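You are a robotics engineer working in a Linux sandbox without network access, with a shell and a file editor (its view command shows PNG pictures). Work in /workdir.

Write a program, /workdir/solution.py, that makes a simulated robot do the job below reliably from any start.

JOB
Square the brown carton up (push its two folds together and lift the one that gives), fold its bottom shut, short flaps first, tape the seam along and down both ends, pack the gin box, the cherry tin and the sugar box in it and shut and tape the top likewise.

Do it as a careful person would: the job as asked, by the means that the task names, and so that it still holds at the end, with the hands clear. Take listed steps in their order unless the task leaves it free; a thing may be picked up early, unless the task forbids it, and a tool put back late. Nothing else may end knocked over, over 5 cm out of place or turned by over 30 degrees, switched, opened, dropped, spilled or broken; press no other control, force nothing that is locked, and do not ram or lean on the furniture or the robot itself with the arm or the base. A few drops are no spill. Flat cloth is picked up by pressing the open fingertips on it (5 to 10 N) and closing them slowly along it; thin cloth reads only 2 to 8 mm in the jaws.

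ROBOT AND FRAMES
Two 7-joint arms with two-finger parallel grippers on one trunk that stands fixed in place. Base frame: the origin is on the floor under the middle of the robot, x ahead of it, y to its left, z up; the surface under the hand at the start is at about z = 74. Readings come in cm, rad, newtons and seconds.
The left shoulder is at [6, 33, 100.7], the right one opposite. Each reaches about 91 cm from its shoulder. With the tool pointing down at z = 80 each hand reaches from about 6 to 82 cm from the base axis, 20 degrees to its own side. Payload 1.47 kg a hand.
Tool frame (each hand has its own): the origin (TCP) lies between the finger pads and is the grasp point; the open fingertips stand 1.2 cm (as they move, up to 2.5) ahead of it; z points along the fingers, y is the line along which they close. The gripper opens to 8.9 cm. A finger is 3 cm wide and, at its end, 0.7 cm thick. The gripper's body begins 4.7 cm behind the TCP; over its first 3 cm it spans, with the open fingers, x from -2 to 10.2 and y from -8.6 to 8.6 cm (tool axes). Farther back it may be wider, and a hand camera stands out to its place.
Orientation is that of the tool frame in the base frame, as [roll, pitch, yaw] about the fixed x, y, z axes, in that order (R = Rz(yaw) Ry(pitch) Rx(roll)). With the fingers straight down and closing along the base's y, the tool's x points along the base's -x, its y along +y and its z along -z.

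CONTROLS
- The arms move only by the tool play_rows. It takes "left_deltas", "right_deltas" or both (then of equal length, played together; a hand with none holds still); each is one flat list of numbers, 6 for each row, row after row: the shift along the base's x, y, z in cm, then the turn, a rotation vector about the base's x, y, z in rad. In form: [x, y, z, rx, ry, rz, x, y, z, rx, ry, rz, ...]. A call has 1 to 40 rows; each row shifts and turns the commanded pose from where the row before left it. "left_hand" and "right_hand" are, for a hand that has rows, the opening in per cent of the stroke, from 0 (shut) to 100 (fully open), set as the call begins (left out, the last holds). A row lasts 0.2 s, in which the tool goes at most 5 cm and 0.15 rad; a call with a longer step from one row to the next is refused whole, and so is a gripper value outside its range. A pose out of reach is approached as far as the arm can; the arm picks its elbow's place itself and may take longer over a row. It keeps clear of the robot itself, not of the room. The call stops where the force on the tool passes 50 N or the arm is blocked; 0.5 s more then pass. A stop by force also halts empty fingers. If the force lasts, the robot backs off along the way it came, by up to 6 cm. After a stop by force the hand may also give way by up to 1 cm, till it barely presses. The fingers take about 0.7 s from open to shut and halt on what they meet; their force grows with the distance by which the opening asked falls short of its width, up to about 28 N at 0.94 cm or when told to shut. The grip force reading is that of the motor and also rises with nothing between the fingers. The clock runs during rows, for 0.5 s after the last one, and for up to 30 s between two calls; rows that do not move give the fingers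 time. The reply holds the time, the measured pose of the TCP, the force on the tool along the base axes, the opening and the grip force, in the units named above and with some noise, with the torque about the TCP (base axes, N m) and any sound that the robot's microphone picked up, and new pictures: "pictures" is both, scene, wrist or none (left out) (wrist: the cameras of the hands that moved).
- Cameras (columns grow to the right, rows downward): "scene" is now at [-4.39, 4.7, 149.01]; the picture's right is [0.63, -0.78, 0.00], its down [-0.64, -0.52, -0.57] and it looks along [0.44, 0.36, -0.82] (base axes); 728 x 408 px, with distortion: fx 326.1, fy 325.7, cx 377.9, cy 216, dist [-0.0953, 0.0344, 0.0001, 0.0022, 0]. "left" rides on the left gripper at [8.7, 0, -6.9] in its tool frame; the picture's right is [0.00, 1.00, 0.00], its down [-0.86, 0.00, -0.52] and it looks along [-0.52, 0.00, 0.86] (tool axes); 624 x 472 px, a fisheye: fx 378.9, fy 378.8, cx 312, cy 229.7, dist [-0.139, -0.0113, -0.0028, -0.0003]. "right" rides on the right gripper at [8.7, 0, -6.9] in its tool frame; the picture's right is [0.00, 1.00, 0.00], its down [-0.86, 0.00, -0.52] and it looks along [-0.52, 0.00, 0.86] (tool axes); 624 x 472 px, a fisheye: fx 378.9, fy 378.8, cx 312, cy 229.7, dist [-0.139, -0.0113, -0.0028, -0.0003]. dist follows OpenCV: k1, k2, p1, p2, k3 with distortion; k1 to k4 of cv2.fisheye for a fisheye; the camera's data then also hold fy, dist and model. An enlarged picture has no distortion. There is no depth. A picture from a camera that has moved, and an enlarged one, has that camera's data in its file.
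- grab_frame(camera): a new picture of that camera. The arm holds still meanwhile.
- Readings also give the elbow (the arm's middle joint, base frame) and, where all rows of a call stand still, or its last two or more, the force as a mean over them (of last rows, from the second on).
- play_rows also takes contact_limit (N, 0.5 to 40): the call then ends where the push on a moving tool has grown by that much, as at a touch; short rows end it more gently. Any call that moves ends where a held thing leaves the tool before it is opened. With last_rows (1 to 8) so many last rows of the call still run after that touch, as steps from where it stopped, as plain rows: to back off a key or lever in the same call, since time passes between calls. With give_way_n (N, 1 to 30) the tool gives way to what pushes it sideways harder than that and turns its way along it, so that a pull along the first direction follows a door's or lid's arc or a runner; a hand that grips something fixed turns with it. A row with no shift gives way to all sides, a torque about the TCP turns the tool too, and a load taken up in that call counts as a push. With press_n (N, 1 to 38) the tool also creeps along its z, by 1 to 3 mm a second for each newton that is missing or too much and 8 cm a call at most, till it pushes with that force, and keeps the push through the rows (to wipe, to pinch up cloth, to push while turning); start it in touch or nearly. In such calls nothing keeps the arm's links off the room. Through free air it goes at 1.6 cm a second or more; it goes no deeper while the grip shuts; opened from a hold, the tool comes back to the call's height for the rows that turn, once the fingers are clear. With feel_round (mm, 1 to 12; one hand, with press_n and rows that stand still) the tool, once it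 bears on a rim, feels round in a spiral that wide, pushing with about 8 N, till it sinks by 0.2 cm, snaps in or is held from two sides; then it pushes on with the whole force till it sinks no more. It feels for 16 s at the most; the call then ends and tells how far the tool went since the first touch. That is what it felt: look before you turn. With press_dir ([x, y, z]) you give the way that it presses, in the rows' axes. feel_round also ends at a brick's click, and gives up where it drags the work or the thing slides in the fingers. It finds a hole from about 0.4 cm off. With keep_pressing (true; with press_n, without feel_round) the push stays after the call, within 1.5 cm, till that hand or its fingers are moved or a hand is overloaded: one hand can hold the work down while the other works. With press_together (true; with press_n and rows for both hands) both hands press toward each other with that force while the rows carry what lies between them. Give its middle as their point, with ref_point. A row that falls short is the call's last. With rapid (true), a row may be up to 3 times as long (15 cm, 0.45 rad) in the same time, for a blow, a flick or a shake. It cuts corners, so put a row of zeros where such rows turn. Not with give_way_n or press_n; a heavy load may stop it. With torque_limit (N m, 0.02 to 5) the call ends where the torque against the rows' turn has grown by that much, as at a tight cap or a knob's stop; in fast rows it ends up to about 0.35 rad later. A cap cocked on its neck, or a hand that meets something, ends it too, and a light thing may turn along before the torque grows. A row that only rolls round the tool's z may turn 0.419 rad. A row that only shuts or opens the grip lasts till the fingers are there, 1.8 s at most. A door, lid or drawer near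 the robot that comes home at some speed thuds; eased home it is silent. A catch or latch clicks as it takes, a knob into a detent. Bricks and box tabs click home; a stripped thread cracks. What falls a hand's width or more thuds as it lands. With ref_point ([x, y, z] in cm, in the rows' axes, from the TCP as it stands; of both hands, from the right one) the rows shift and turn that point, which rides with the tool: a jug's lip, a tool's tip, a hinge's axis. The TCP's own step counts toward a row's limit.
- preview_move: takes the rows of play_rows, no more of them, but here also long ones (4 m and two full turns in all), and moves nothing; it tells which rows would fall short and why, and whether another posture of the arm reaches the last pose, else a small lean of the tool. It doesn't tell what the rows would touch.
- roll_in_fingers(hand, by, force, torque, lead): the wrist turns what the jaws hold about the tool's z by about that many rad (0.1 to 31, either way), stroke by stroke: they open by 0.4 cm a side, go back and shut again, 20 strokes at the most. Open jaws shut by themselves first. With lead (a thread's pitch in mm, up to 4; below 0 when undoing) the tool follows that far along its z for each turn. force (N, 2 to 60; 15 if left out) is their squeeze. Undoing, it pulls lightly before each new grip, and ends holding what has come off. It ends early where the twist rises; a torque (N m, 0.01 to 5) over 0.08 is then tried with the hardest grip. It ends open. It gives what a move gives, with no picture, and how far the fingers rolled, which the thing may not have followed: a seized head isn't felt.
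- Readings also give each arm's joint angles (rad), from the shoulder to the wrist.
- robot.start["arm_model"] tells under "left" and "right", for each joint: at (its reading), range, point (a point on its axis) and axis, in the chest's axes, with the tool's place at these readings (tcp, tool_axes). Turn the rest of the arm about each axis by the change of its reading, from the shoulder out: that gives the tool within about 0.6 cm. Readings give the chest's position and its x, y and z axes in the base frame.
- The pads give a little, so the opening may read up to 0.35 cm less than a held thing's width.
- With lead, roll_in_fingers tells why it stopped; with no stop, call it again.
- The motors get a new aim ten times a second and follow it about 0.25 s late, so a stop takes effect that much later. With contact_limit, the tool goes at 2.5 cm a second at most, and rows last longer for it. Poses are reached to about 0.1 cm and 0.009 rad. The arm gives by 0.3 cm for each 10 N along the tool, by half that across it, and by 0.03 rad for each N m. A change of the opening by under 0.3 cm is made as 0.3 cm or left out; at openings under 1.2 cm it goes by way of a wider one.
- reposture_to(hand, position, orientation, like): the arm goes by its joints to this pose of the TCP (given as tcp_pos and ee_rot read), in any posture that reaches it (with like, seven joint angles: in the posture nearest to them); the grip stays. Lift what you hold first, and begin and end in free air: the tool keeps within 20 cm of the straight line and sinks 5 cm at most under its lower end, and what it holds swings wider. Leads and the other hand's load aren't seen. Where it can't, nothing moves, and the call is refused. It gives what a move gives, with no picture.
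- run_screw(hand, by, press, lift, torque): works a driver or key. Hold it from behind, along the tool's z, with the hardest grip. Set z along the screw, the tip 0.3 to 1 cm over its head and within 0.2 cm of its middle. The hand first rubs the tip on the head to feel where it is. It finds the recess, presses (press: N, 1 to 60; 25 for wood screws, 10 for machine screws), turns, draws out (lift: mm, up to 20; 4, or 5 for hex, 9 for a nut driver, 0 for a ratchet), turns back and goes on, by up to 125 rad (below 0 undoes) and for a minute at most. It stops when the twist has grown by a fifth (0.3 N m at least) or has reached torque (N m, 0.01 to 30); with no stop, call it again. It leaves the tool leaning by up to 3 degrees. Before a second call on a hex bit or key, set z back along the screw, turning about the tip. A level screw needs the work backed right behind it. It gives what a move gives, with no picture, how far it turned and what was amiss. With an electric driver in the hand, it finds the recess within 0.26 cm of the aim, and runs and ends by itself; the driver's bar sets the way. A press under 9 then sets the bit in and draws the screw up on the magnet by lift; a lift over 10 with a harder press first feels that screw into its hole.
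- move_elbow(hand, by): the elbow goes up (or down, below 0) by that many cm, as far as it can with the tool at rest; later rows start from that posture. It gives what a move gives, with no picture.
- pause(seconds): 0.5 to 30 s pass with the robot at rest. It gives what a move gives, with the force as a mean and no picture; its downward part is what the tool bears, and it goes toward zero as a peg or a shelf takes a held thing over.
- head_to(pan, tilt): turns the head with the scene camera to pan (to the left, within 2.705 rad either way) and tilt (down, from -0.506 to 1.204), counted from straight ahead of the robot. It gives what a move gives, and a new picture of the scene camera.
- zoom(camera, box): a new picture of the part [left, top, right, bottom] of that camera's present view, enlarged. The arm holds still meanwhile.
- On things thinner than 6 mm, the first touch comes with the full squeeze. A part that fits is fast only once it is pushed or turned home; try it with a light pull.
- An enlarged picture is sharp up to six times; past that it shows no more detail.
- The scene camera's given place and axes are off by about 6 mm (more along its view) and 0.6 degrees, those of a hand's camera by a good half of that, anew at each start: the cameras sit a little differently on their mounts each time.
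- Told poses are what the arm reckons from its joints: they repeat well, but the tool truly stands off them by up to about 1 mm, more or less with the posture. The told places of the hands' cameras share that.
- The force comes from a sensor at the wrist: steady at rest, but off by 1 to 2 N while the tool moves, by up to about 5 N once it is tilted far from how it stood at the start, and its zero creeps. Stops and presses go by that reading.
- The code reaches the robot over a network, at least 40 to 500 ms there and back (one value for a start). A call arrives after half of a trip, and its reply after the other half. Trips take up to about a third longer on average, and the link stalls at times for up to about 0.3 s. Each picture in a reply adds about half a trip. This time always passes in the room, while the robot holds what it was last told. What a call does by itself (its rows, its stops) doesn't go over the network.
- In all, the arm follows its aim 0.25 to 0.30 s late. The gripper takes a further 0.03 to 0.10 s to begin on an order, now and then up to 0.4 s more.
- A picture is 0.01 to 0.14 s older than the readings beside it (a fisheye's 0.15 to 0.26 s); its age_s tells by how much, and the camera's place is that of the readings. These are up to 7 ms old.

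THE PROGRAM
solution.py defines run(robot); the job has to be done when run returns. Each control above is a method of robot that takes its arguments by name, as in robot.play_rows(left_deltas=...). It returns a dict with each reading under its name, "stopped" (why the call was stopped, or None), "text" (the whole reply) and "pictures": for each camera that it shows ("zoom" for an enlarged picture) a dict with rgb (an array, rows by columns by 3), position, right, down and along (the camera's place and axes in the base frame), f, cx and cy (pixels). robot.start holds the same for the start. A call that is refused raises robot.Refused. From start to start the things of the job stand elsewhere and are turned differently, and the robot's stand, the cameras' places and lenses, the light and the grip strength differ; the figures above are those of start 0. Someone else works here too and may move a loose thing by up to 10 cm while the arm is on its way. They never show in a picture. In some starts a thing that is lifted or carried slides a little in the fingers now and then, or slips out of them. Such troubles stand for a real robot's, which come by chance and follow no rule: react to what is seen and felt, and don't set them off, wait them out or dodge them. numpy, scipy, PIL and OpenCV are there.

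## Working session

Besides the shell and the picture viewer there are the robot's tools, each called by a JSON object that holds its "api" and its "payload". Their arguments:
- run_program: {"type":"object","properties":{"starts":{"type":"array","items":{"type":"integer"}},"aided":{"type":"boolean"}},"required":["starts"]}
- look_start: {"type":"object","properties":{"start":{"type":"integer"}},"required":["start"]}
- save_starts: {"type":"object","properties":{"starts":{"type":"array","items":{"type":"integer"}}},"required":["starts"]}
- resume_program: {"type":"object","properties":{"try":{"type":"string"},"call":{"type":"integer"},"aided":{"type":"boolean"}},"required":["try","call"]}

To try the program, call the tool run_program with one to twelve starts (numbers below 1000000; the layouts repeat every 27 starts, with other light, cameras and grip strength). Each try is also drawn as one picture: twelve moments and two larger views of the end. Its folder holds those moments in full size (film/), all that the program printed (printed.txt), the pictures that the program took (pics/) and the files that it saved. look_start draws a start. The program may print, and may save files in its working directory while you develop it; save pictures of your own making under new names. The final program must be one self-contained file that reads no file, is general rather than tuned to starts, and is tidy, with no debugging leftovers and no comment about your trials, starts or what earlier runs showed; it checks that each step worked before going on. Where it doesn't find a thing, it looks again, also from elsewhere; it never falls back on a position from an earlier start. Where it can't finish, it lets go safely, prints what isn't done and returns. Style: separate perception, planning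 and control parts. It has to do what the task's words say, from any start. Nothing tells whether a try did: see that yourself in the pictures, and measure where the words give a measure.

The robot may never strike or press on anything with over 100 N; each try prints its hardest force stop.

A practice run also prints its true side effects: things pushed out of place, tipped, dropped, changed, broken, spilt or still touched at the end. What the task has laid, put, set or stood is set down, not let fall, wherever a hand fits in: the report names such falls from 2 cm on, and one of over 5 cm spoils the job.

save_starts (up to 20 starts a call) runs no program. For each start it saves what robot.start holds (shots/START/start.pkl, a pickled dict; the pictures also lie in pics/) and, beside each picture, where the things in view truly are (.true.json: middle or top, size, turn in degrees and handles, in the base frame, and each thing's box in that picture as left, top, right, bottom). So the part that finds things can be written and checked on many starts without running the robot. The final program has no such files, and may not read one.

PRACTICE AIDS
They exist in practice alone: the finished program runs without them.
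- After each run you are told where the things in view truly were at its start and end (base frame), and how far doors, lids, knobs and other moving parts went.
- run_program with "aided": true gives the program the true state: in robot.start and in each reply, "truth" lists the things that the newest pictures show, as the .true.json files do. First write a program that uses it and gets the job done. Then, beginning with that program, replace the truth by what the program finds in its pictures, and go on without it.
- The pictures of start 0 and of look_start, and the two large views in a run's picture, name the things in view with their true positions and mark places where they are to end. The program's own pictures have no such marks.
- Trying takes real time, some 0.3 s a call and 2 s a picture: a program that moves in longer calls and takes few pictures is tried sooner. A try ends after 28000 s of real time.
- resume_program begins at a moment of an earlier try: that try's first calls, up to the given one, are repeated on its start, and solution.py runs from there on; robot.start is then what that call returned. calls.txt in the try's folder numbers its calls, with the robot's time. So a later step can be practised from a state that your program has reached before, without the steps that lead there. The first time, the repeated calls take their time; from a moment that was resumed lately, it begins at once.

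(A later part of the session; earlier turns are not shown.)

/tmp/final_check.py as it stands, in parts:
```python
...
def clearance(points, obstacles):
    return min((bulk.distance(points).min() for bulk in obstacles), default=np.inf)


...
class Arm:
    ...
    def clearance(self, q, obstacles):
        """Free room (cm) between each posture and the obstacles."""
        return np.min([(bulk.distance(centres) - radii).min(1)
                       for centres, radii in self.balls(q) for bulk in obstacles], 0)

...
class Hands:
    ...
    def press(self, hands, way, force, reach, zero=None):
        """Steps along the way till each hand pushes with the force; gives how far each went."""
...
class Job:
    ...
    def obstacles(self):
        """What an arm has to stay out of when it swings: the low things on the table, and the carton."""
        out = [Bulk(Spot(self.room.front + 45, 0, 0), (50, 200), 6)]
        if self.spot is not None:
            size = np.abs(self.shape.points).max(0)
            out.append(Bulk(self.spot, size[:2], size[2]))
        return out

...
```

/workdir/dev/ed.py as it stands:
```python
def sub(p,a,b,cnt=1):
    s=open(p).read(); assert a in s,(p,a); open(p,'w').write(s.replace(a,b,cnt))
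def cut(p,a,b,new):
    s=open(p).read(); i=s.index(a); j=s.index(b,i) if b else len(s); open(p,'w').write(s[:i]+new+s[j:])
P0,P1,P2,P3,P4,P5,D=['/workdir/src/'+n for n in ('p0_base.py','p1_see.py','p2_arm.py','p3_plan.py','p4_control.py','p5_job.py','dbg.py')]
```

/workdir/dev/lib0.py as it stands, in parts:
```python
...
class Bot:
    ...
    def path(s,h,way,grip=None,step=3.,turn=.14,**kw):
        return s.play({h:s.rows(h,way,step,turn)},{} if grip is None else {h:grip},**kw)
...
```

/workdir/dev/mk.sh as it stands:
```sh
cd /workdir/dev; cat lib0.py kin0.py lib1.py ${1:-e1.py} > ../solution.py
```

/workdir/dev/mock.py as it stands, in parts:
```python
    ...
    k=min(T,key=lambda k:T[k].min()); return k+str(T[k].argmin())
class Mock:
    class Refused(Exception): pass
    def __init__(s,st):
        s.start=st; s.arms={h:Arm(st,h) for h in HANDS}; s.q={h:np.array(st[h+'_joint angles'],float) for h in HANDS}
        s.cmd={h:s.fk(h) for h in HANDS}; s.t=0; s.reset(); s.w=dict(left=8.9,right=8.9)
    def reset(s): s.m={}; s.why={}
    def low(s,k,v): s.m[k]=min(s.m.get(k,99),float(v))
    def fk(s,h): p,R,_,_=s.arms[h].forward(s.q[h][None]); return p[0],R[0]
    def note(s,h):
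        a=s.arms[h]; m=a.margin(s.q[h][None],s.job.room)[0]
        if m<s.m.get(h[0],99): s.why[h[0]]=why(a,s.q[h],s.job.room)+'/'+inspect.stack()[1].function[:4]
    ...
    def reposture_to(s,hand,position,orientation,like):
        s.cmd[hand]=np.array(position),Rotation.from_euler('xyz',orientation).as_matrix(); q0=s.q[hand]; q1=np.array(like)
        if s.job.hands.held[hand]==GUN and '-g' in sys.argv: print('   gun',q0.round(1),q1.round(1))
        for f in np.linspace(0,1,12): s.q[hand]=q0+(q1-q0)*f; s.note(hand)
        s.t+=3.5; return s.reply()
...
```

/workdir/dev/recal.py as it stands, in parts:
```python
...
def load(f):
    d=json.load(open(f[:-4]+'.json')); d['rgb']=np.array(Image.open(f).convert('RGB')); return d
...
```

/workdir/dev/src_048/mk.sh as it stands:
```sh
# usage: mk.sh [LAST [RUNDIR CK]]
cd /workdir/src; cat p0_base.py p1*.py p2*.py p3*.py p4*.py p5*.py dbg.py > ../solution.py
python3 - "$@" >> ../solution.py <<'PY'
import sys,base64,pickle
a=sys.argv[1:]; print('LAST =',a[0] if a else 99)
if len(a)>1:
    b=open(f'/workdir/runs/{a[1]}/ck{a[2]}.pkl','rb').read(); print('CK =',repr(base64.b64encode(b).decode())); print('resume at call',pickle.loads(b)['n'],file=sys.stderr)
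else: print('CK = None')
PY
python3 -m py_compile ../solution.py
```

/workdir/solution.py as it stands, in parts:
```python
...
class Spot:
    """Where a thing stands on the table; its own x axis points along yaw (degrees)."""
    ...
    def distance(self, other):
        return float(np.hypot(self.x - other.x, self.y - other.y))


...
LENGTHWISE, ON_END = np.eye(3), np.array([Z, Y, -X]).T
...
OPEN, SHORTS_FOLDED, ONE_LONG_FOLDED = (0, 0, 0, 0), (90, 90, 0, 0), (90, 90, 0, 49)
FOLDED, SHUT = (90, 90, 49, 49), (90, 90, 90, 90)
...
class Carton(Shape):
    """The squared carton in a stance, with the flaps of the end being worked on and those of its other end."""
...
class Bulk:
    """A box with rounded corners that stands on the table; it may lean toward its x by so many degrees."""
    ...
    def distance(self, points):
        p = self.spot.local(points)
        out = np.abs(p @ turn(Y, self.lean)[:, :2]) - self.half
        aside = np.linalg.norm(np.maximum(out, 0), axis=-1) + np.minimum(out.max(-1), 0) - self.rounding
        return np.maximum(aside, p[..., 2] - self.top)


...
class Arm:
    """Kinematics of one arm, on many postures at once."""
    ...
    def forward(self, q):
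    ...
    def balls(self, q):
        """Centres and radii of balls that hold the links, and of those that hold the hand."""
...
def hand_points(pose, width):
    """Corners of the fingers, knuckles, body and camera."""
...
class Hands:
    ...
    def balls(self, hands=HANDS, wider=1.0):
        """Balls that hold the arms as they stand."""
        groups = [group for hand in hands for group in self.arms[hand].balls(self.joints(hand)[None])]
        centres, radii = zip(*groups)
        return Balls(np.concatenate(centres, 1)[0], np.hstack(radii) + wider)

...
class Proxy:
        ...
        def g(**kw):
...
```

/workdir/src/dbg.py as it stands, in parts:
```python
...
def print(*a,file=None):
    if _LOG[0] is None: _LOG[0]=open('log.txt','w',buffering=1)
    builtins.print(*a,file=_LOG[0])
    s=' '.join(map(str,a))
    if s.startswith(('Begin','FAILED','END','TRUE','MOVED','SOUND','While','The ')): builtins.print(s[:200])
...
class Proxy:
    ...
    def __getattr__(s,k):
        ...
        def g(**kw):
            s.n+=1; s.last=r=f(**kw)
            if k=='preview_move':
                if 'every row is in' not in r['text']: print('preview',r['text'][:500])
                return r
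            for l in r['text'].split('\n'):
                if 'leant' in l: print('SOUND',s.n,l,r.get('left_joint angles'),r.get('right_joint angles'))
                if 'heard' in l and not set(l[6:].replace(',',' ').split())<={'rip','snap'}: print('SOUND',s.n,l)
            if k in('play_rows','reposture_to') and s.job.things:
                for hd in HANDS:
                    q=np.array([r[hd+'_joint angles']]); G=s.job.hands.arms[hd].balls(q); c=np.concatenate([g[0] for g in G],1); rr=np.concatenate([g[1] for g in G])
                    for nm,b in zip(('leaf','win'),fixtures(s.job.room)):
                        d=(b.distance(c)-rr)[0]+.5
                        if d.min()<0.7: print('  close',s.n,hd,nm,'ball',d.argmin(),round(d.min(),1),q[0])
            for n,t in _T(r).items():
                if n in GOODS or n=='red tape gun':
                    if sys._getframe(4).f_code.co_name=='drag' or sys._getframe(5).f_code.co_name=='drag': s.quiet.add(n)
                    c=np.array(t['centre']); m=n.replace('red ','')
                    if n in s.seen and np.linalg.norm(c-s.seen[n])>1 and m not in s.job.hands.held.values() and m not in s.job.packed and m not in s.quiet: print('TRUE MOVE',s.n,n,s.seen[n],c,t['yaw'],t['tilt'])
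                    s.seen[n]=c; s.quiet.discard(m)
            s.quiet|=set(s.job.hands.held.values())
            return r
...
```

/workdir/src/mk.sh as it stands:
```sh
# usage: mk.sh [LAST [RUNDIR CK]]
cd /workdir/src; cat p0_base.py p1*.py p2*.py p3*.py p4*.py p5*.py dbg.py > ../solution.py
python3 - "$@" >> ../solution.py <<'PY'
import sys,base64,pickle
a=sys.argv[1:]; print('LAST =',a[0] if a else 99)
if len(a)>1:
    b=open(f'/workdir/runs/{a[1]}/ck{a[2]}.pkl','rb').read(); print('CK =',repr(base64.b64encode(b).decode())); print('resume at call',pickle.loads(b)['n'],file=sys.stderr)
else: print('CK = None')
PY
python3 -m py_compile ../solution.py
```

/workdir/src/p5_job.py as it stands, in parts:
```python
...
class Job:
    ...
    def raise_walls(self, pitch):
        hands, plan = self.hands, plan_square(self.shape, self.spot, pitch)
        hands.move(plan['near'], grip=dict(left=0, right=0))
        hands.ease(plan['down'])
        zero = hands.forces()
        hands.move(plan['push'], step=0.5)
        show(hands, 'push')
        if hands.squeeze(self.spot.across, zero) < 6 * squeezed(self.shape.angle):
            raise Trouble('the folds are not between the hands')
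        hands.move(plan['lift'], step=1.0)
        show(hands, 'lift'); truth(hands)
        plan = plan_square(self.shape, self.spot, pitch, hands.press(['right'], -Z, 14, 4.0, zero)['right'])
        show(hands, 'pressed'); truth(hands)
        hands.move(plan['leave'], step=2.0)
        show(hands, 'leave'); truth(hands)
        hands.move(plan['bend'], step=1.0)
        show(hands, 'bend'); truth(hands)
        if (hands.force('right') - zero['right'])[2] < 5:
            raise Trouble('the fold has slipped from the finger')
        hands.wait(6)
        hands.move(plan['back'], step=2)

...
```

```bash
cd /workdir; cat > /tmp/e2.py <<'EOF'
exec(open('/workdir/dev/ed.py').read())
sub(D,"""            s.n+=1; s.last=r=f(**kw)
""","""            s.n+=1; before=s.job.hands.reply; s.last=r=f(**kw)
            if k=='reposture_to':
                hd=kw['hand']; q0=np.array(before[hd+'_joint angles']); q1=np.array(r[hd+'_joint angles']); a=s.job.hands.arms[hd]
                cl=a.clearance(q0+(q1-q0)*np.linspace(0,1,40)[:,None],s.job.obstacles()[-1:]).min()
                print('  repo',s.n,hd,q0,'->',q1,'off %.2f'%(np.abs(q1-kw['like']).max() if 'like' in kw else -1),'max %.2f'%np.abs(q1-q0).max(),'dt %.1f'%(r['time_s']-before['time_s']),'clear %.1f'%cl,[l for l in r['text'].split('\\n') if not l.startswith(('time','left_','right_','chest','head pan','right joints','left joints'))])
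""")
sub(P5,"hands.press(['right'], -Z, 14, 4.0, zero)","hands.press(['right'], -Z, 14, 2.0, zero)")
EOF
python3 /tmp/e2.py; sh src/mk.sh 9 072_start65 8
```

```text
resume at call 207
```

{"api": "resume_program", "payload": {"try": "072_start65", "call": 207, "aided": true}}

```text
start 65: the program ran to its end; ended at 419 s after 12 calls; force stops 0; side effects: none; picture: runs/073_start65/film.png
truly, at the start (base frame, cm): gin box middle [68.6, 40.5, 75.7], turned -122.0 degrees; brown carton inside top [56.7, 18.9, 82.3], turned -96.0 degrees; cherry tin middle [55.1, 38.0, 76.0], turned 75.0 degrees; sugar box middle [43.1, 39.7, 75.7], turned 179.0 degrees; brown carton back bottom flap middle [50.3, 3.6, 75.1], turned to 0.0 degrees (shut 90.0, open 0.0); brown carton back wall middle [59.3, 2.5, 75.1], turned to 178.0 degrees (shut 90.0, open 0.0); brown carton front bottom flap middle [52.0, 19.4, 74.2], turned to 0.0 degrees (shut 90.0, open 0.0); brown carton back top flap middle [68.4, 1.5, 75.1], turned to 0.0 degrees (shut 90.0, open 0.0); brown carton left bottom flap middle [52.9, 23.4, 74.8], turned to 0.0 degrees (shut 90.0, open 0.0); brown carton left wall middle [61.5, 22.4, 74.8], turned to 2.0 degrees (shut 90.0, open 0.0); brown carton front top flap middle [70.2, 17.4, 74.2], turned to 0.0 degrees (shut 90.0, open 0.0); red tape gun middle [68.1, -22.9, 76.9], turned -6.0 degrees; brown carton left top flap middle [70.2, 21.4, 74.8], turned to 0.0 degrees (shut 90.0, open 0.0)
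truly, at the end (base frame, cm): brown carton middle [48.0, 1.1, 79.2], turned 179.0 degrees; gin box middle [68.6, 40.5, 75.7], turned -122.0 degrees; brown carton inside top [48.2, 9.3, 74.8], turned 179.0 degrees; cherry tin middle [55.1, 38.0, 76.0], turned 75.0 degrees; sugar box middle [43.1, 39.7, 75.7], turned 179.0 degrees; brown carton back top flap middle [47.7, 17.5, 88.4], turned to -0.0 degrees (shut 90.0, open 0.0); brown carton front top flap middle [48.0, 1.2, 88.4], turned to 0.9 degrees (shut 90.0, open 0.0); brown carton back wall middle [47.7, 17.5, 79.2], turned to 92.3 degrees (shut 90.0, open 0.0); brown carton front bottom flap middle [48.1, 5.2, 74.2], turned to 90.2 degrees (shut 90.0, open 0.0); brown carton back bottom flap middle [47.7, 13.4, 74.2], turned to 90.1 degrees (shut 90.0, open 0.0); brown carton left top flap middle [60.1, 9.0, 88.0], turned to 0.0 degrees (shut 90.0, open 0.0); brown carton right top flap middle [35.7, 9.5, 88.0], turned to 0.0 degrees (shut 90.0, open 0.0); brown carton left wall middle [60.1, 9.0, 79.2], turned to 87.7 degrees (shut 90.0, open 0.0); brown carton right wall middle [35.7, 9.5, 79.2], turned to 87.7 degrees (shut 90.0, open 0.0); brown carton left bottom flap middle [56.0, 9.0, 74.6], turned to 89.9 degrees (shut 90.0, open 0.0); red tape gun middle [68.4, -22.9, 76.9], turned -6.0 degrees
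truly, parts that move: brown carton back bottom flap turns from 90 (shut) to 0 (open) degrees: 0 at the start, 0 to 90.3 on the way, 90.1 at the end; brown carton back wall turns from 90 (shut) to 0 (open) degrees: 178 at the start, 45 to 178 on the way, 92.3 at the end; brown carton front bottom flap turns from 90 (shut) to 0 (open) degrees: 0 at the start, -0.3 to 90.3 on the way, 90.2 at the end; brown carton back top flap turns from 90 (shut) to 0 (open) degrees: 0 at the start, -0.1 to 2.2 on the way, -0 at the end; brown carton left bottom flap turns from 90 (shut) to 0 (open) degrees: 0 at the start, 0 to 155.9 on the way, 89.9 at the end; brown carton left wall turns from 90 (shut) to 0 (open) degrees: 2 at the start, 2 to 135 on the way, 87.7 at the end; brown carton front top flap turns from 90 (shut) to 0 (open) degrees: 0 at the start, 0 to 1.4 on the way, 0.9 at the end; brown carton left top flap turns from 90 (shut) to 0 (open) degrees: 0 at the start, 0 to 0 on the way, 0 at the end
END after 9 tip_upright call 219 real 48
```

```bash
cd /workdir; cat runs/073_start65/log.txt | cut -c1-260; sed -n 205,220p runs/073_start65/calls.txt
```

```text
== 9 tip_upright call 207 t 388.3
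choose [-20.33   4.41]
  repo 209 left [ 0.02  0.76 -0.17  1.04  0.59  2.42  1.88] -> [-0.17 -0.81  0.36  2.79  1.99  0.48 -0.17] off 0.01 max 2.05 dt 3.2 clear 1.4 []
  repo 211 right [0.21 0.89 0.   1.07 0.72 2.1  2.11] -> [ 0.94 -0.32 -0.31  2.61 -2.62  0.49 -1.92] off 0.05 max 4.03 dt 5.6 clear 3.5 []
carton (47.7 8.9 -0.9) -> (47.6 8.9 -0.9) q0.92 h0.00 k1.00 err -0.35 -0.38 z86.3 yaw -0.9
clamp t 408.5 | l [46.35, 19.53, 86.79] F[-1.0, 11.5, 3.3] w5.04 | r [46.29, -1.7, 86.92] F[0.6, -9.9, 2.0] w5.04
lower t 414.4 | l [48.29, 19.92, 80.92] F[-3.8, 12.1, 6.9] w4.93 | r [48.56, -1.29, 81.0] F[1.6, -10.5, 3.6] w5.04
carton (47.8 9.2 0.0) -> (47.7 9.3 -0.3) q0.97 h0.00 k1.00 err -0.15 0.03 z79.2 yaw 0.9
END after 9 tip_upright call 219 real 48
205 386.8 s play_rows
206 388.1 s play_rows
207 388.3 s zoom
208 390.5 s play_rows
209 393.7 s reposture_to
210 395.0 s play_rows
211 400.6 s reposture_to
212 400.8 s zoom
213 406.7 s play_rows
214 408.5 s play_rows
215 413.1 s play_rows
216 414.4 s play_rows
217 416.2 s play_rows
218 418.3 s play_rows
219 418.5 s zoom
```

```bash
cd /workdir; cat > /tmp/s65.py <<'EOF'
import sys,pickle; sys.path.insert(0,'/workdir')
from solution import *
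from builtins import print
st=pickle.load(open('/workdir/shots/11/start.pkl','rb'))
sh=Carton(ON_END,OPEN,SHUT); sp=Spot(47.7,8.9,-0.9); size=np.abs(sh.points).max(0); print(size)
B=Bulk(sp,size[:2],size[2])
for hand,q0,q1 in (('left',[0.02,0.76,-0.17,1.04,0.59,2.42,1.88],[-0.17,-0.81,0.36,2.79,1.99,0.48,-0.17]),('right',[0.21,0.89,0.,1.07,0.72,2.1,2.11],[0.94,-0.32,-0.31,2.61,-2.62,0.49,-1.92])):
    a=Arm(st,hand); q=np.array(q0)+(np.array(q1)-q0)*np.linspace(0,1,21)[:,None]
    p,R,_,_=a.forward(q); G=a.balls(q); c=np.concatenate([g[0] for g in G],1); r=np.concatenate([g[1] for g in G])
    d=B.distance(c)-r
    for i in range(21):
        P=hand_points((p[i],R[i]),5); dp=B.distance(P)
        print(hand,i,p[i].round(1),'z',R[i][:,2].round(2),'x',R[i][:,0].round(2),'ball',d[i].argmin(),d[i].min().round(1),'pts',dp.min().round(1),P[dp.argmin()].round(1))
EOF
python3 /tmp/s65.py; grep -h "^carton" runs/0{5,6,7}*/log.txt | python3 -c "
import sys,re
n=0
for l in sys.stdin:
    m=re.match(r'carton \((\S+) (\S+) (\S+)\) -> \((\S+) (\S+) (\S+)\) q(\S+) h(\S+)',l)
    if m:
        v=list(map(float,m.groups())); n+=1
        if ((v[0]-v[3])**2+(v[1]-v[4])**2)**.5>3.5 and v[6]>.85 and v[7]<.2: print(l.strip())
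print(n)"
```

```text
[13.1   8.38 24.76]
left 0 [ 48.8  24.9 102.2] z [-0.82 -0.41 -0.41] x [-0.37  0.91 -0.18] ball 13 5.1 pts 5.3 [ 46.4  22.6 103.8]
left 1 [ 49.6  22.8 103.3] z [-0.75 -0.49 -0.44] x [-0.35  0.86 -0.36] ball 12 2.7 pts 2.8 [ 50.1  20.1 100.3]
left 2 [ 50.2  20.7 104.7] z [-0.68 -0.57 -0.46] x [-0.31  0.79 -0.52] ball 12 1.3 pts 2.4 [ 51.7  19.5 101.1]
left 3 [ 50.9  18.7 106.4] z [-0.61 -0.64 -0.47] x [-0.24  0.71 -0.66] ball 12 3.3 pts 3.7 [ 51.5  17.4 102.5]
left 4 [ 51.5  16.7 108.1] z [-0.53 -0.71 -0.46] x [-0.17  0.62 -0.77] ball 12 5.5 pts 5.8 [ 52.6  15.  104.5]
left 5 [ 52.   14.9 109.9] z [-0.44 -0.78 -0.44] x [-0.08  0.53 -0.85] ball 16 4.8 pts 7.3 [ 55.9  23.2 106.1]
left 6 [ 52.4  13.3 111.7] z [-0.36 -0.83 -0.42] x [ 0.02  0.44 -0.9 ] ball 16 5.3 pts 5.9 [ 56.6  22.8 104.7]
left 7 [ 52.7  11.9 113.4] z [-0.27 -0.88 -0.39] x [ 0.12  0.37 -0.92] ball 16 6.5 pts 7.4 [ 54.   22.1 106.2]
left 8 [ 52.9  10.8 114.9] z [-0.18 -0.91 -0.36] x [ 0.22  0.32 -0.92] ball 16 7.8 pts 8.5 [ 54.6  20.6 107.2]
left 9 [ 53.    9.9 116.2] z [-0.08 -0.94 -0.33] x [ 0.32  0.29 -0.9 ] ball 16 9.0 pts 9.5 [ 55.1  19.4 108.2]
left 10 [ 52.9   9.4 117.1] z [ 0.01 -0.95 -0.3 ] x [ 0.4   0.28 -0.87] ball 16 10.0 pts 10.4 [ 55.5  18.7 109.2]
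left 11 [ 52.9   9.1 117.8] z [ 0.1  -0.96 -0.28] x [ 0.48  0.29 -0.83] ball 16 10.9 pts 11.2 [ 55.7  18.5 109.9]
left 12 [ 52.7   9.2 118.1] z [ 0.2  -0.95 -0.25] x [ 0.54  0.32 -0.78] ball 16 11.4 pts 11.7 [ 55.7  18.7 110.4]
left 13 [ 52.4   9.6 117.9] z [ 0.29 -0.93 -0.24] x [ 0.59  0.37 -0.72] ball 16 11.7 pts 11.9 [ 55.4  19.5 110.7]
left 14 [ 52.   10.4 117.4] z [ 0.39 -0.89 -0.23] x [ 0.62  0.44 -0.65] ball 16 11.6 pts 11.9 [ 54.9  20.6 110.7]
left 15 [ 51.5  11.6 116.5] z [ 0.48 -0.85 -0.23] x [ 0.63  0.51 -0.58] ball 16 11.3 pts 11.6 [ 54.   22.3 110.4]
left 16 [ 50.9  13.1 115.2] z [ 0.57 -0.79 -0.24] x [ 0.62  0.6  -0.5 ] ball 15 10.0 pts 11.1 [ 52.9  24.4 109.8]
left 17 [ 50.2  15.1 113.5] z [ 0.65 -0.72 -0.25] x [ 0.59  0.68 -0.42] ball 15 8.2 pts 9.4 [ 43.8  18.4 108.1]
left 18 [ 49.2  17.5 111.6] z [ 0.73 -0.63 -0.26] x [ 0.55  0.77 -0.33] ball 15 6.2 pts 7.4 [ 42.8  20.6 106.1]
left 19 [ 48.   20.3 109.4] z [ 0.79 -0.54 -0.29] x [ 0.48  0.84 -0.24] ball 15 4.1 pts 5.6 [ 40.9  22.1 104.3]
left 20 [ 46.6  23.5 107.1] z [ 0.85 -0.43 -0.31] x [ 0.4   0.9  -0.14] ball 13 3.7 pts 4.6 [ 45.8  21.6 103.3]
right 0 [49.6 -6.8 94. ] z [-0.82  0.41 -0.41] x [-0.37 -0.91 -0.18] ball 12 4.8 pts 5.0 [46.9 -4.5 96.1]
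right 1 [49.1 -8.9 91.6] z [-0.79  0.29 -0.54] x [-0.2  -0.96 -0.22] ball 17 6.2 pts 6.1 [57.9 -5.7 95.9]
right 2 [ 49.1 -11.7  89.9] z [-0.75  0.15 -0.65] x [ 0.   -0.97 -0.23] ball 17 6.5 pts 7.4 [56.4 -7.  95.4]
right 3 [ 49.6 -14.8  88.9] z [-0.68 -0.   -0.73] x [ 0.23 -0.95 -0.21] ball 17 7.2 pts 9.1 [57.5 -8.7 97.8]
right 4 [ 50.4 -18.   88.7] z [-0.59 -0.16 -0.79] x [ 0.47 -0.87 -0.17] ball 17 8.1 pts 10.6 [ 60.6 -10.3  99.1]
right 5 [ 51.7 -21.1  89.2] z [-0.48 -0.32 -0.82] x [ 0.69 -0.72 -0.12] ball 11 8.3 pts 11.2 [ 58.9 -10.8  99.9]
right 6 [ 53.3 -23.7  90.3] z [-0.35 -0.46 -0.81] x [ 0.86 -0.5  -0.09] ball 11 8.5 pts 12.0 [ 57.1 -11.6 100.8]
right 7 [ 55.1 -25.9  92. ] z [-0.21 -0.59 -0.78] x [ 0.97 -0.24 -0.07] ball 10 8.3 pts 13.0 [ 55.3 -12.6 101.9]
right 8 [ 57.  -27.3  94.1] z [-0.05 -0.68 -0.73] x [ 0.99  0.04 -0.1 ] ball 10 7.7 pts 13.8 [ 61.  -13.5 102.2]
right 9 [ 58.8 -27.9  96.4] z [ 0.11 -0.74 -0.66] x [ 0.93  0.31 -0.18] ball 10 7.2 pts 13.1 [ 59.1 -12.8 103. ]
right 10 [ 60.5 -27.7  98.7] z [ 0.28 -0.76 -0.58] x [ 0.79  0.53 -0.31] ball 10 7.8 pts 12.8 [ 56.8 -12.4 103.5]
right 11 [ 61.8 -26.8 100.9] z [ 0.44 -0.75 -0.5 ] x [ 0.59  0.66 -0.47] ball 10 8.2 pts 12.8 [ 54.4 -12.4 103.9]
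right 12 [ 62.7 -25.1 102.8] z [ 0.58 -0.69 -0.42] x [ 0.35  0.68 -0.64] ball 10 8.3 pts 11.1 [ 62.  -10.7 101.3]
right 13 [ 62.9 -22.8 104.3] z [ 0.71 -0.61 -0.35] x [ 0.12  0.59 -0.8 ] ball 10 8.2 pts 10.0 [ 58.5  -9.7 100.1]
right 14 [ 62.6 -20.1 105.2] z [ 0.82 -0.49 -0.29] x [-0.08  0.4  -0.91] ball 10 7.8 pts 8.7 [ 51.9  -7.8 107.5]
right 15 [ 61.5 -17.2 105.6] z [ 0.9  -0.36 -0.24] x [-0.21  0.12 -0.97] ball 14 7.1 pts 7.9 [ 48.3  -7.4 105.9]
right 16 [ 59.7 -14.2 105.4] z [ 0.95 -0.2  -0.22] x [-0.26 -0.2  -0.95] ball 14 4.9 pts 6.6 [ 56.   -6.  105.4]
right 17 [ 57.1 -11.4 104.5] z [ 0.98 -0.04 -0.21] x [-0.21 -0.5  -0.84] ball 14 3.7 pts 5.0 [ 51.7  -4.5 102.6]
right 18 [ 54.   -8.9 103.1] z [ 0.97  0.11 -0.23] x [-0.07 -0.75 -0.66] ball 14 3.4 pts 4.8 [47.2 -4.3 99.5]
right 19 [ 50.3  -7.  101.3] z [ 0.93  0.26 -0.26] x [ 0.14 -0.9  -0.41] ball 12 3.9 pts 4.4 [51.1 -4.  98.6]
right 20 [46.1 -5.7 99. ] z [ 0.87  0.39 -0.31] x [ 0.37 -0.92 -0.14] ball 12 3.7 pts 3.9 [46.5 -3.4 95.6]
carton (38.6 3.5 5.1) -> (53.7 3.5 -3.4) q0.95 h0.00 k0.81 err -0.39 -0.10 z79.2 yaw -0.1
carton (38.6 3.4 5.2) -> (53.8 3.5 -3.4) q0.95 h0.00 k0.78
carton (38.7 3.3 6.8) -> (53.6 3.5 -3.2) q0.95 h0.00 k0.80 err -0.43 -0.11 z79.2 yaw 0.1
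carton (38.6 3.4 6.0) -> (53.7 3.5 -3.5) q0.95 h0.00 k0.77
carton (38.8 3.5 5.1) -> (53.7 3.5 -3.4) q0.95 h0.00 k0.81 err -0.39 -0.11 z79.2 yaw -0.1
carton (38.6 3.3 6.6) -> (53.7 3.5 -3.5) q0.95 h0.00 k0.77
carton (38.6 3.4 5.9) -> (53.7 3.5 -3.3) q0.95 h0.00 k0.81 err -0.37 -0.11 z79.2 yaw -0.0
carton (46.2 13.7 -0.0) -> (49.2 20.0 17.0) q0.96 h0.02 k0.52 err 0.18 0.15 z87.1 yaw -0.9
carton (46.0 9.1 -0.7) -> (48.0 14.3 13.6) q0.94 h0.00 k0.47 err 0.16 -0.01 z79.2 yaw -1.6
carton (45.9 9.1 -0.7) -> (48.6 16.4 18.8) q0.95 h0.00 k0.26 err 0.18 0.01 z79.2 yaw -1.3
carton (46.0 9.3 -0.8) -> (50.2 10.2 4.5) q0.96 h0.00 k0.74
carton (46.2 14.4 0.1) -> (49.9 21.4 18.3) q0.96 h0.02 k0.46 err 0.16 0.28 z87.1 yaw -1.1
carton (45.9 7.8 -1.5) -> (45.9 19.1 23.6) q0.95 h0.00 k-0.22 err -0.13 0.26 z79.2 yaw -0.9
carton (46.5 15.3 1.6) -> (47.1 21.9 8.5) q0.90 h0.02 k0.51 err 0.25 0.09 z87.1 yaw -0.2
carton (46.2 14.5 0.2) -> (47.6 21.1 4.9) q0.92 h0.02 k0.51 err 0.20 -0.04 z87.1 yaw -0.8
3006
```

```bash
cd /workdir; grep -n "^carton (46.2 13.7 -0.0) -> (49.2\|^carton (46.0 9.1 -0.7) -> (48.0 14\|^carton (45.9 9.1 -0.7) -> (48.6\|^carton (46.0 9.3 -0.8) -> (50.2\|^carton (46.2 14.4 0.1) -> (49.9\|^carton (45.9 7.8 -1.5) -> (45.9 19\|^carton (46.5 15.3 1.6) -> (47.1\|^carton (46.2 14.5 0.2) -> (47.6" -B3 runs/0{5,6,7}*/log.txt | cut -c1-190; ls runs/072_start65/film runs/072_start65/pics | tr '\n' ' ' | sed 's/[0-9a-z_]*\.json//g' | cut -c1-1500
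```

```text
runs/057_start0/log.txt-37-choose [7.92]
runs/057_start0/log.txt-38-swing right 1.97 [-0.81 -1.03  0.28  2.16  0.26  1.99 -0.82] 2
runs/057_start0/log.txt-39-swing right 4.65 [0.58 0.01 0.01 1.83 0.13 1.22 2.12] 2
runs/057_start0/log.txt:40:carton (46.2 13.7 -0.0) -> (49.2 20.0 17.0) q0.96 h0.02 k0.52 err 0.18 0.15 z87.1 yaw -0.9
--
runs/058_start17/log.txt-117-lower t 385.9 | l [46.79, 19.95, 80.63] F[-1.3, 9.9, 0.1] w5.05 | r [46.82, -1.3, 80.5] F[1.4, -10.0, 0.4] w5.05
runs/058_start17/log.txt-118-carton (46.0 9.2 0.0) -> (46.0 9.1 -0.7) q0.97 h0.00 k0.99 err 0.11 -0.20 z79.2 yaw 1.1
runs/058_start17/log.txt-119-== 10 pack gin box call 226 t 388.4
runs/058_start17/log.txt:120:carton (46.0 9.1 -0.7) -> (48.0 14.3 13.6) q0.94 h0.00 k0.47 err 0.16 -0.01 z79.2 yaw -1.6
--
runs/058_start24/log.txt-242-lower t 727.3 | l [46.81, 19.88, 80.6] F[-0.8, 10.0, 0.7] w5.08 | r [46.88, -1.33, 80.55] F[0.8, -9.8, -1.0] w4.99
runs/058_start24/log.txt-243-carton (46.0 9.2 0.0) -> (45.9 9.1 -0.7) q0.95 h0.00 k1.00 err 0.02 -0.12 z79.2 yaw 0.4
runs/058_start24/log.txt-244-== 10 pack gin box call 403 t 730.2
runs/058_start24/log.txt:245:carton (45.9 9.1 -0.7) -> (48.6 16.4 18.8) q0.95 h0.00 k0.26 err 0.18 0.01 z79.2 yaw -1.3
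--
runs/058_start26/log.txt-114-lower t 472.1 | l [46.7, 20.0, 80.67] F[-2.4, 11.0, 0.8] w5.12 | r [46.97, -1.22, 80.69] F[2.0, -10.9, 1.4] w5.05
runs/058_start26/log.txt-115-carton (46.0 9.5 0.0) -> (46.0 9.3 -0.8) q0.97 h0.00 k0.99 err -0.05 -0.06 z79.2 yaw 1.1
runs/058_start26/log.txt-116-== 10 pack gin box call 231 t 475.4
runs/058_start26/log.txt:117:carton (46.0 9.3 -0.8) -> (50.2 10.2 4.5) q0.96 h0.00 k0.74 
--
runs/068_start0/log.txt-37-choose [7.92]
runs/068_start0/log.txt-38-swing right 1.88 [-0.81 -1.03  0.28  2.16  0.26  1.99 -0.82] 2
runs/068_start0/log.txt-39-swing right 4.72 [0.59 0.03 0.01 1.82 0.13 1.22 2.13] 2
runs/068_start0/log.txt:40:carton (46.2 14.4 0.1) -> (49.9 21.4 18.3) q0.96 h0.02 k0.46 err 0.16 0.28 z87.1 yaw -1.1
--
runs/070_start53/log.txt-111-lower t 419.3 | l [46.73, 18.42, 80.53] F[-2.8, 12.0, 1.0] w5.07 | r [46.92, -2.83, 80.64] F[1.9, -10.6, 2.0] w5.0
runs/070_start53/log.txt-112-carton (46.0 7.8 0.0) -> (45.9 7.8 -1.5) q0.96 h0.00 k1.00 err -0.14 0.12 z79.2 yaw 0.3
runs/070_start53/log.txt-113-== 10 pack gin box call 227 t 422.1
runs/070_start53/log.txt:114:carton (45.9 7.8 -1.5) -> (45.9 19.1 23.6) q0.95 h0.00 k-0.22 err -0.13 0.26 z79.2 yaw -0.9
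--
runs/070_start54/log.txt-37-choose [7.92]
runs/070_start54/log.txt-38-swing right 2.33 [-0.73 -1.02  0.25  2.16  0.23  1.97 -0.76] 2
runs/070_start54/log.txt-39-swing right 4.7 [0.6  0.06 0.01 1.77 0.13 1.23 2.12] 2
runs/070_start54/log.txt:40:carton (46.5 15.3 1.6) -> (47.1 21.9 8.5) q0.90 h0.02 k0.51 err 0.25 0.09 z87.1 yaw -0.2
--
runs/071_start0/log.txt-54-choose [7.92]
runs/071_start0/log.txt-55-swing right 2.13 [-0.81 -1.03  0.28  2.16  0.26  1.99 -0.82] 2
runs/071_start0/log.txt-56-swing right 4.73 [0.59 0.03 0.01 1.81 0.13 1.22 2.13] 2
runs/071_start0/log.txt:57:carton (46.2 14.5 0.2) -> (47.6 21.1 4.9) q0.92 h0.02 k0.51 err 0.20 -0.04 z87.1 yaw -0.8
runs/072_start65/film: 00_0s.png 01_28s.png 02_67s.png 03_93s.png 04_155s.png 05_205s.png 06_302s.png 07_416s.png 08_459s.png 09_480s.png 10_523s.png 11_546s.png  runs/072_start65/pics:  000_left.png  000_right.png  000_scene.png  004_scene.png  005_scene.png  006_zoom.png  010_left.png  014_left.png  019_right.png  023_right.png  026_scene.png  027_zoom.png  028_scene.png  029_zoom.png  033_zoom.png  050_zoom.png  051_zoom.png  055_zoom.png  062_scene.png  066_scene.png  068_scene.png  070_scene.png  074_zoom.png  075_zoom.png  081_zoom.png  091_zoom.png  097_zoom.png  101_scene.png  105_zoom.png  110_zoom.png  119_zoom.png  122_zoom.png  126_scene.png  132_zoom.png  136_right.png  149_right.png  156_right.png  158_zoom.png  169_scene.png  171_right.png  192_scene.png  193_right.png  207_right.png  214_zoom.png  215_zoom.png  220_right.png  229_right.png  230_zoom.png  234_zoom.png  241_zoom.png  247_zoom.png  251_zoom.png  252_zoom.png  253_scene.png  254_scene.png  259_zoom.png  262_zoom.png  263_zoom.png  264_scene.png  265_scene.png  270_zoom.png  273_zoom.png  274_zoom.png  275_scene.png  276_scene.png  281_zoom.png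  284_zoom.png  285_zoom.png  286_scene.png  287_scene.png  292_zoom.png  295_zoom.png  296_zoom.png  297_scene.png  298_scene.png  303_zoom.png  306_zoom.png  307_zoom.png  308_scene.png  309_scene.png  314_zoom.png  317_zoom.png  318_zoom.png  319_scene.png  320_scene.png 
```

```bash
cd /workdir; sed -n 90,140p dev/mock.py; cat dev/mockall.sh; sed -n 30,40p runs/070_start54/log.txt | cut -c1-200
```

```text
    h.forces=lambda:dict.fromkeys(HANDS,np.zeros(3)); h.force=lambda k:np.array([0,20*SIDES[k],20.])
    def press(hands,way,force,reach,zero=None): h.move({k:[shifted(h.aim[k],way*.5)] for k in hands}); return dict.fromkeys(hands,.5)
    h.press=press; Roller.climb=Roller.run; Roller.adjust=lambda s,m:(s.run([m]),True)[1]
    def grip(hand,w):
        h.move({hand:[h.aim[hand]]},grip={hand:w},rest=4); fr=inspect.stack()[1]
        r.w[hand]=h.reply[hand+'_gripper_width']=w=w if w else {'turn':.36,'take':2.2 if hand=='right' else GOODS[fr.frame.f_locals['name']][1] if 'name' in fr.frame.f_locals else 0}.get(fr.function) or GRIPS[fr.frame.f_locals['name']]; return w
    h.grip=grip; h.heard=lambda s: s=='rip' or np.degrees(np.arcsin((h.aim['right'][1]@GRASP_AXES.T)[2,1]))<40
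    od=job.drag
    def drag(name,t): print('   drag',name,S._f(job.things[name]),S._f(t)); od(name,t)
    job.drag=drag
    t0=time.time(); print('start',n,'front %.0f left %.0f back %.0f'%(RM[n][0],RM[n][1],Room(0,0,Spot(*RM[n][2])).back))
    for k,step in enumerate(s for _,part in job.parts() for s in part):
        name=getattr(step,'__name__',None) or step.func.__name__+' '+step.args[0]; r.reset(); t1=time.time()
        if 'gun' not in name: r.busy=()
        if V: print('  ==',k,name)
        try: step()
        except Trouble as e: print('  ',k,name,'TROUBLE',e); break
        bad=' '.join('%s=%.1f %s'%(a,b,r.why.get(a,'')) for a,b in r.m.items() if b<(0.5 if a in('l','r','jump') else 1) and not(k==0 and b>-.5))
        if bad or V: print('  ',k,name,S._f(job.spot),bad,*(['cpu %.0f'%(time.time()-t1)] if V else []))
    print('   sim %.0f cpu %.0f'%(r.t,time.time()-t0),flush=True)
for a in sys.argv[1:]:
    if a[0]!='-': trial(int(a))
cd /workdir; export OMP_NUM_THREADS=1; (python3 dev/mock.py $(seq 0 13) > /tmp/m0.txt 2>&1 &  python3 dev/mock.py $(seq 14 26) > /tmp/m1.txt 2>&1; wait); cat /tmp/m0.txt /tmp/m1.txt | grep -v "^   sim" | sed -E 's/ front.*//' | cut -c1-140 | awk '/^start/{printf "\n%s:",$2;next}{$1=$1;printf " [%s]",$0}'
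== 2 stand_up call 58 t 121.7
choose [2.05 3.21]
carton (45.8 14.9 0.5) -> (45.8 14.9 0.9) q0.99 h0.00 k1.00 err 0.08 -0.11 z82.4 yaw 0.7
clamp t 145.3 | l [44.29, 29.51, 82.98] F[-0.4, 9.3, -0.7] w5.04 | r [44.8, 0.31, 82.82] F[-0.8, -9.2, 2.5] w5.04
lower t 151.8 | l [46.61, 29.92, 88.64] F[0.5, 11.4, 0.4] w5.08 | r [46.63, 0.68, 88.46] F[0.2, -10.3, -0.5] w5.0
carton (46.0 15.2 0.0) -> (46.5 15.3 1.6) q0.88 h0.00 k0.99 err 0.55 0.02 z87.1 yaw 1.6
== 3 fold_short_flaps call 71 t 155.0
choose [7.92]
swing right 2.33 [-0.73 -1.02  0.25  2.16  0.23  1.97 -0.76] 2
swing right 4.7 [0.6  0.06 0.01 1.77 0.13 1.23 2.12] 2
carton (46.5 15.3 1.6) -> (47.1 21.9 8.5) q0.90 h0.02 k0.51 err 0.25 0.09 z87.1 yaw -0.2
```

```bash
cd /workdir; sh src/mk.sh; python3 - <<'EOF'
p='/workdir/dev/mock.py'; s=open(p).read()
s=s.replace("""        for f in np.linspace(0,1,12): s.q[hand]""","""        P=s.arms[hand].forward(q0+(q1-q0)*np.linspace(0,1,30)[:,None])[0]; d=P[-1]-P[0]; t=np.clip((P-P[0])@d/max(d@d,1e-6),0,1); dev=np.linalg.norm(P-P[0]-t[:,None]*d,axis=1).max(); sink=min(P[0,2],P[-1,2])-P[:,2].min()
        s.nrep=getattr(s,'nrep',0)+1
        if dev>17 or sink>4: print('   stray',s.step,hand,'dev %.0f sink %.1f'%(dev,sink))
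        for f in np.linspace(0,1,12): s.q[hand]""")
s=s.replace("r.reset(); t1=time.time()","r.reset(); r.step=k; t1=time.time()")
s=s.replace("print('   sim %.0f cpu %.0f'%(r.t,time.time()-t0),flush=True)","print('   sim %.0f cpu %.0f repostures %d'%(r.t,time.time()-t0,r.nrep),flush=True)")
s=s.replace("class Mock:\n","class Mock:\n    step=0\n")
open(p,'w').write(s)
EOF
nproc; export OMP_NUM_THREADS=1; time (python3 dev/mock.py 0 11 > /tmp/m0.txt 2>&1 & python3 dev/mock.py 17 26 > /tmp/m1.txt 2>&1; wait); cat /tmp/m0.txt /tmp/m1.txt | cut -c1-160
```

```text
2
start 0 front 28 left 59 back 78
   stray 3 right dev 51 sink 0.0
   stray 4 right dev 19 sink 0.0
   stray 6 right dev 19 sink 0.0
   stray 9 right dev 9 sink 5.7
   9 tip_upright (46.0 17.2 0.0) jump=0.5 
   drag gin box (54.7 52.9 -89.8) (54.5 47.2 -89.8)
   stray 15 right dev 20 sink 0.0
   stray 20 right dev 18 sink 0.0
   sim 711 cpu 27 repostures 59
start 11 front 38 left 53 back 83
   stray 3 right dev 47 sink 0.0
   3 fold_short_flaps (47.0 6.8 0.0) r=0.0 lim5/play
   stray 6 right dev 24 sink 0.0
   gun swings
   stray 9 right dev 18 sink 0.2
   stray 18 right dev 25 sink 0.0
   stray 20 right dev 32 sink 0.0
   sim 691 cpu 24 repostures 57
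start 17 front 32 left 51 back 78
   gun swings
   stray 9 left dev 18 sink 0.0
   stray 9 right dev 26 sink 5.3
   stray 10 right dev 52 sink 0.0
   drag gin box (72.3 42.9 -74.7) (72.5 38.8 -74.7)
   stray 18 right dev 22 sink 0.0
   19 return_gun (50.0 6.0 1.2) r=-0.1 sing0/play
   sim 701 cpu 27 repostures 58
start 26 front 31 left 52 back 80
   stray 2 right dev 19 sink 0.0
   2 stand_up (46.0 6.5 0.0) r=-1.3 mast2/play
   stray 9 right dev 25 sink 5.5
   stray 10 right dev 53 sink 0.0
   drag gin box (70.7 44.9 46.5) (73.2 42.5 46.5)
   stray 18 right dev 17 sink 0.0
   stray 20 right dev 25 sink 0.0
   sim 678 cpu 28 repostures 55
real	0m56.162s
user	1m45.888s
sys	0m0.323s
```

```bash
cd /workdir; python3 - <<'EOF'
p='/workdir/dev/mock.py'; s=open(p).read()
s=s.replace("""'dev %.0f sink %.1f'%(dev,sink))""","""'dev %.0f sink %.1f'%(dev,sink),q0.round(1),q1.round(1),'far',P[np.linalg.norm(P-P[0]-t[:,None]*d,axis=1).argmax()].round(0),P[0].round(0),P[-1].round(0))""")
open(p,'w').write(s)
EOF
export OMP_NUM_THREADS=1; (python3 dev/mock.py 0 11 > /tmp/m0.txt 2>&1 & python3 dev/mock.py 17 26 > /tmp/m1.txt 2>&1; wait); cat /tmp/m0.txt /tmp/m1.txt | grep "stray\|start" | sed 's/  */ /g; s/\[ /[/g' | cut -c1-200; python3 -c "
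import pickle; st=pickle.load(open('/workdir/shots/0/start.pkl','rb')); print(st['arm_model']['right']['range'])"
```

```text
start 0 front 28 left 59 back 78
 stray 3 right dev 51 sink 0.0 [0.5 0.7 -0.3 1.2 -2.4 -1.5 -1.4] [-0.8 -1. 0.3 2.2 0.3 2. -0.8] far [67. -40. 141.] [46. -6. 95.] [23. -33. 116.]
 stray 4 right dev 19 sink 0.0 [0.7 0.2 0.1 1.7 0.1 1.2 2.3] [-1.3 -0.6 1.8 1.4 0.6 1.6 2.2] far [39. 6. 123.] [46. 5. 103.] [38. 13. 106.]
 stray 6 right dev 19 sink 0.0 [0. -0.9 -0. 2.2 -0. 1.9 -0.2] [-0.3 -0. 0.8 2.5 -1.6 0.4 2.2] far [48. -36. 108.] [23. -33. 116.] [49. -15. 87.]
 stray 9 right dev 9 sink 5.7 [1. 0.5 -0.7 1.4 0.9 1.8 1.9] [2.8 0.4 -2.1 2.5 -0.1 -0.2 2.3] far [55. -3. 98.] [48. 2. 103.] [47. 3. 107.]
 stray 15 right dev 20 sink 0.0 [-1.3 -0.7 1.7 1.8 0.9 1.3 1.8] [1. 0.3 -0.1 1.6 0. 1.2 2.5] far [38. 8. 118.] [46. 5. 95.] [38. 13. 98.]
 stray 20 right dev 18 sink 0.0 [0.6 -0. -0.1 2.5 -1.6 0.5 2.2] [0. -0.9 -0. 2.2 -0. 1.9 -0.2] far [48. -36. 107.] [49. -15. 87.] [23. -33. 116.]
start 11 front 38 left 53 back 83
 stray 3 right dev 47 sink 0.0 [0.2 0.7 0. 1. -2.7 -1.7 -1.3] [-1.2 -0.5 1.3 1.8 0.7 1.6 1.6] far [68. -19. 149.] [48. -13. 103.] [47. -10. 109.]
 stray 6 right dev 24 sink 0.0 [0. -0.9 -0. 2.2 -0. 1.9 -0.2] [0.3 0.3 -0.3 2.1 -1.9 0.1 2.1] far [58. -43. 114.] [23. -33. 116.] [64. -24. 87.]
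 stray 9 right dev 18 sink 0.2 [0.2 0.8 0. 0.8 0.9 2.3 2.4] [0.4 -0.3 0.5 2.5 1.3 -0.3 0.9] far [52. 13. 112.] [49. -5. 109.] [47. -4. 109.]
 stray 18 right dev 25 sink 0.0 [1.4 -1.2 -0.4 2.1 -0.4 2.2 0.7] [0.3 0.3 -0.3 2.1 -1.9 0.1 2.1] far [59. -24. 120.] [23. -33. 116.] [64. -24. 87.]
 stray 20 right dev 32 sink 0.0 [2.5 -1. -1.8 2. 1.1 -1.1 -1.4] [0.5 -1. -0.2 2.2 -0.2 1.9 0.1] far [58. -20. 129.] [64. -24. 87.] [23. -33. 116.]
start 17 front 32 left 51 back 78
 stray 9 left dev 18 sink 0.0 [-0.1 0.8 0. 0.9 0.6 2.5 2.1] [0. -0.8 0.2 2.7 1.4 0.3 0.4] far [52. 9. 116.] [49. 24. 109.] [47. 23. 109.]
 stray 9 right dev 26 sink 5.3 [0.2 0.9 -0.1 1.1 0.8 2.1 2.1] [0.9 -0.3 -0.3 2.5 -2.6 0.2 -1.9] far [65. -26. 102.] [49. -7. 94.] [47. -6. 99.]
 stray 10 right dev 52 sink 0.0 [0.2 0.9 0.2 0.9 -2.7 -1.6 -1.1] [-0.7 -1. 0.3 2.2 0.2 2. -0.8] far [70. -28. 143.] [47. -7. 96.] [23. -33. 116.]
 stray 18 right dev 22 sink 0.0 [1.4 -1.2 -0.4 2.1 -0.4 2.2 0.7] [-0.4 -0.3 0.8 2.7 0.8 -0.1 -0.3] far [33. -6. 110.] [23. -33. 116.] [51. -22. 95.]
start 26 front 31 left 52 back 80
 stray 2 right dev 19 sink 0.0 [0.1 0.2 0.6 1.7 -0.2 1.4 0.9] [-0.5 -0.2 1.4 2.4 1.8 -0.2 0.7] far [44. 11. 104.] [48. -7. 99.] [47. -6. 95.]
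 stray 9 right dev 25 sink 5.5 [0.3 0.9 -0.1 1. 0.8 2.1 2.1] [1. -0.3 -0.4 2.5 -2.5 0.2 -2.1] far [65. -23. 101.] [49. -5. 94.] [47. -4. 99.]
 stray 10 right dev 53 sink 0.0 [0.4 1. -0.1 1. -2.5 -1.5 -1.3] [-0.8 -1. 0.3 2.2 0.3 2. -0.8] far [74. -33. 136.] [47. -5. 88.] [23. -33. 116.]
 stray 18 right dev 17 sink 0.0 [1.4 -1.2 -0.4 2.1 -0.4 2.2 0.7] [-1.3 -0.5 1.5 2.8 -0.3 -0.4 0.8] far [39. -16. 114.] [23. -33. 116.] [50. -23. 87.]
 stray 20 right dev 25 sink 0.0 [2.4 -0.7 -1.7 2.6 1.1 -1.1 -0.9] [0. -0.9 -0. 2.2 -0. 1.9 -0.2] far [52. -17. 117.] [50. -23. 87.] [23. -33. 116.]
[[-3.05433, 3.05433], [-2.02458, 2.05949], [-3.05433, 3.05433], [-0.05236, 3.15905], [-3.05433, 3.05433], [-1.65806, 3.10669], [-3.05433, 3.05433]]
```

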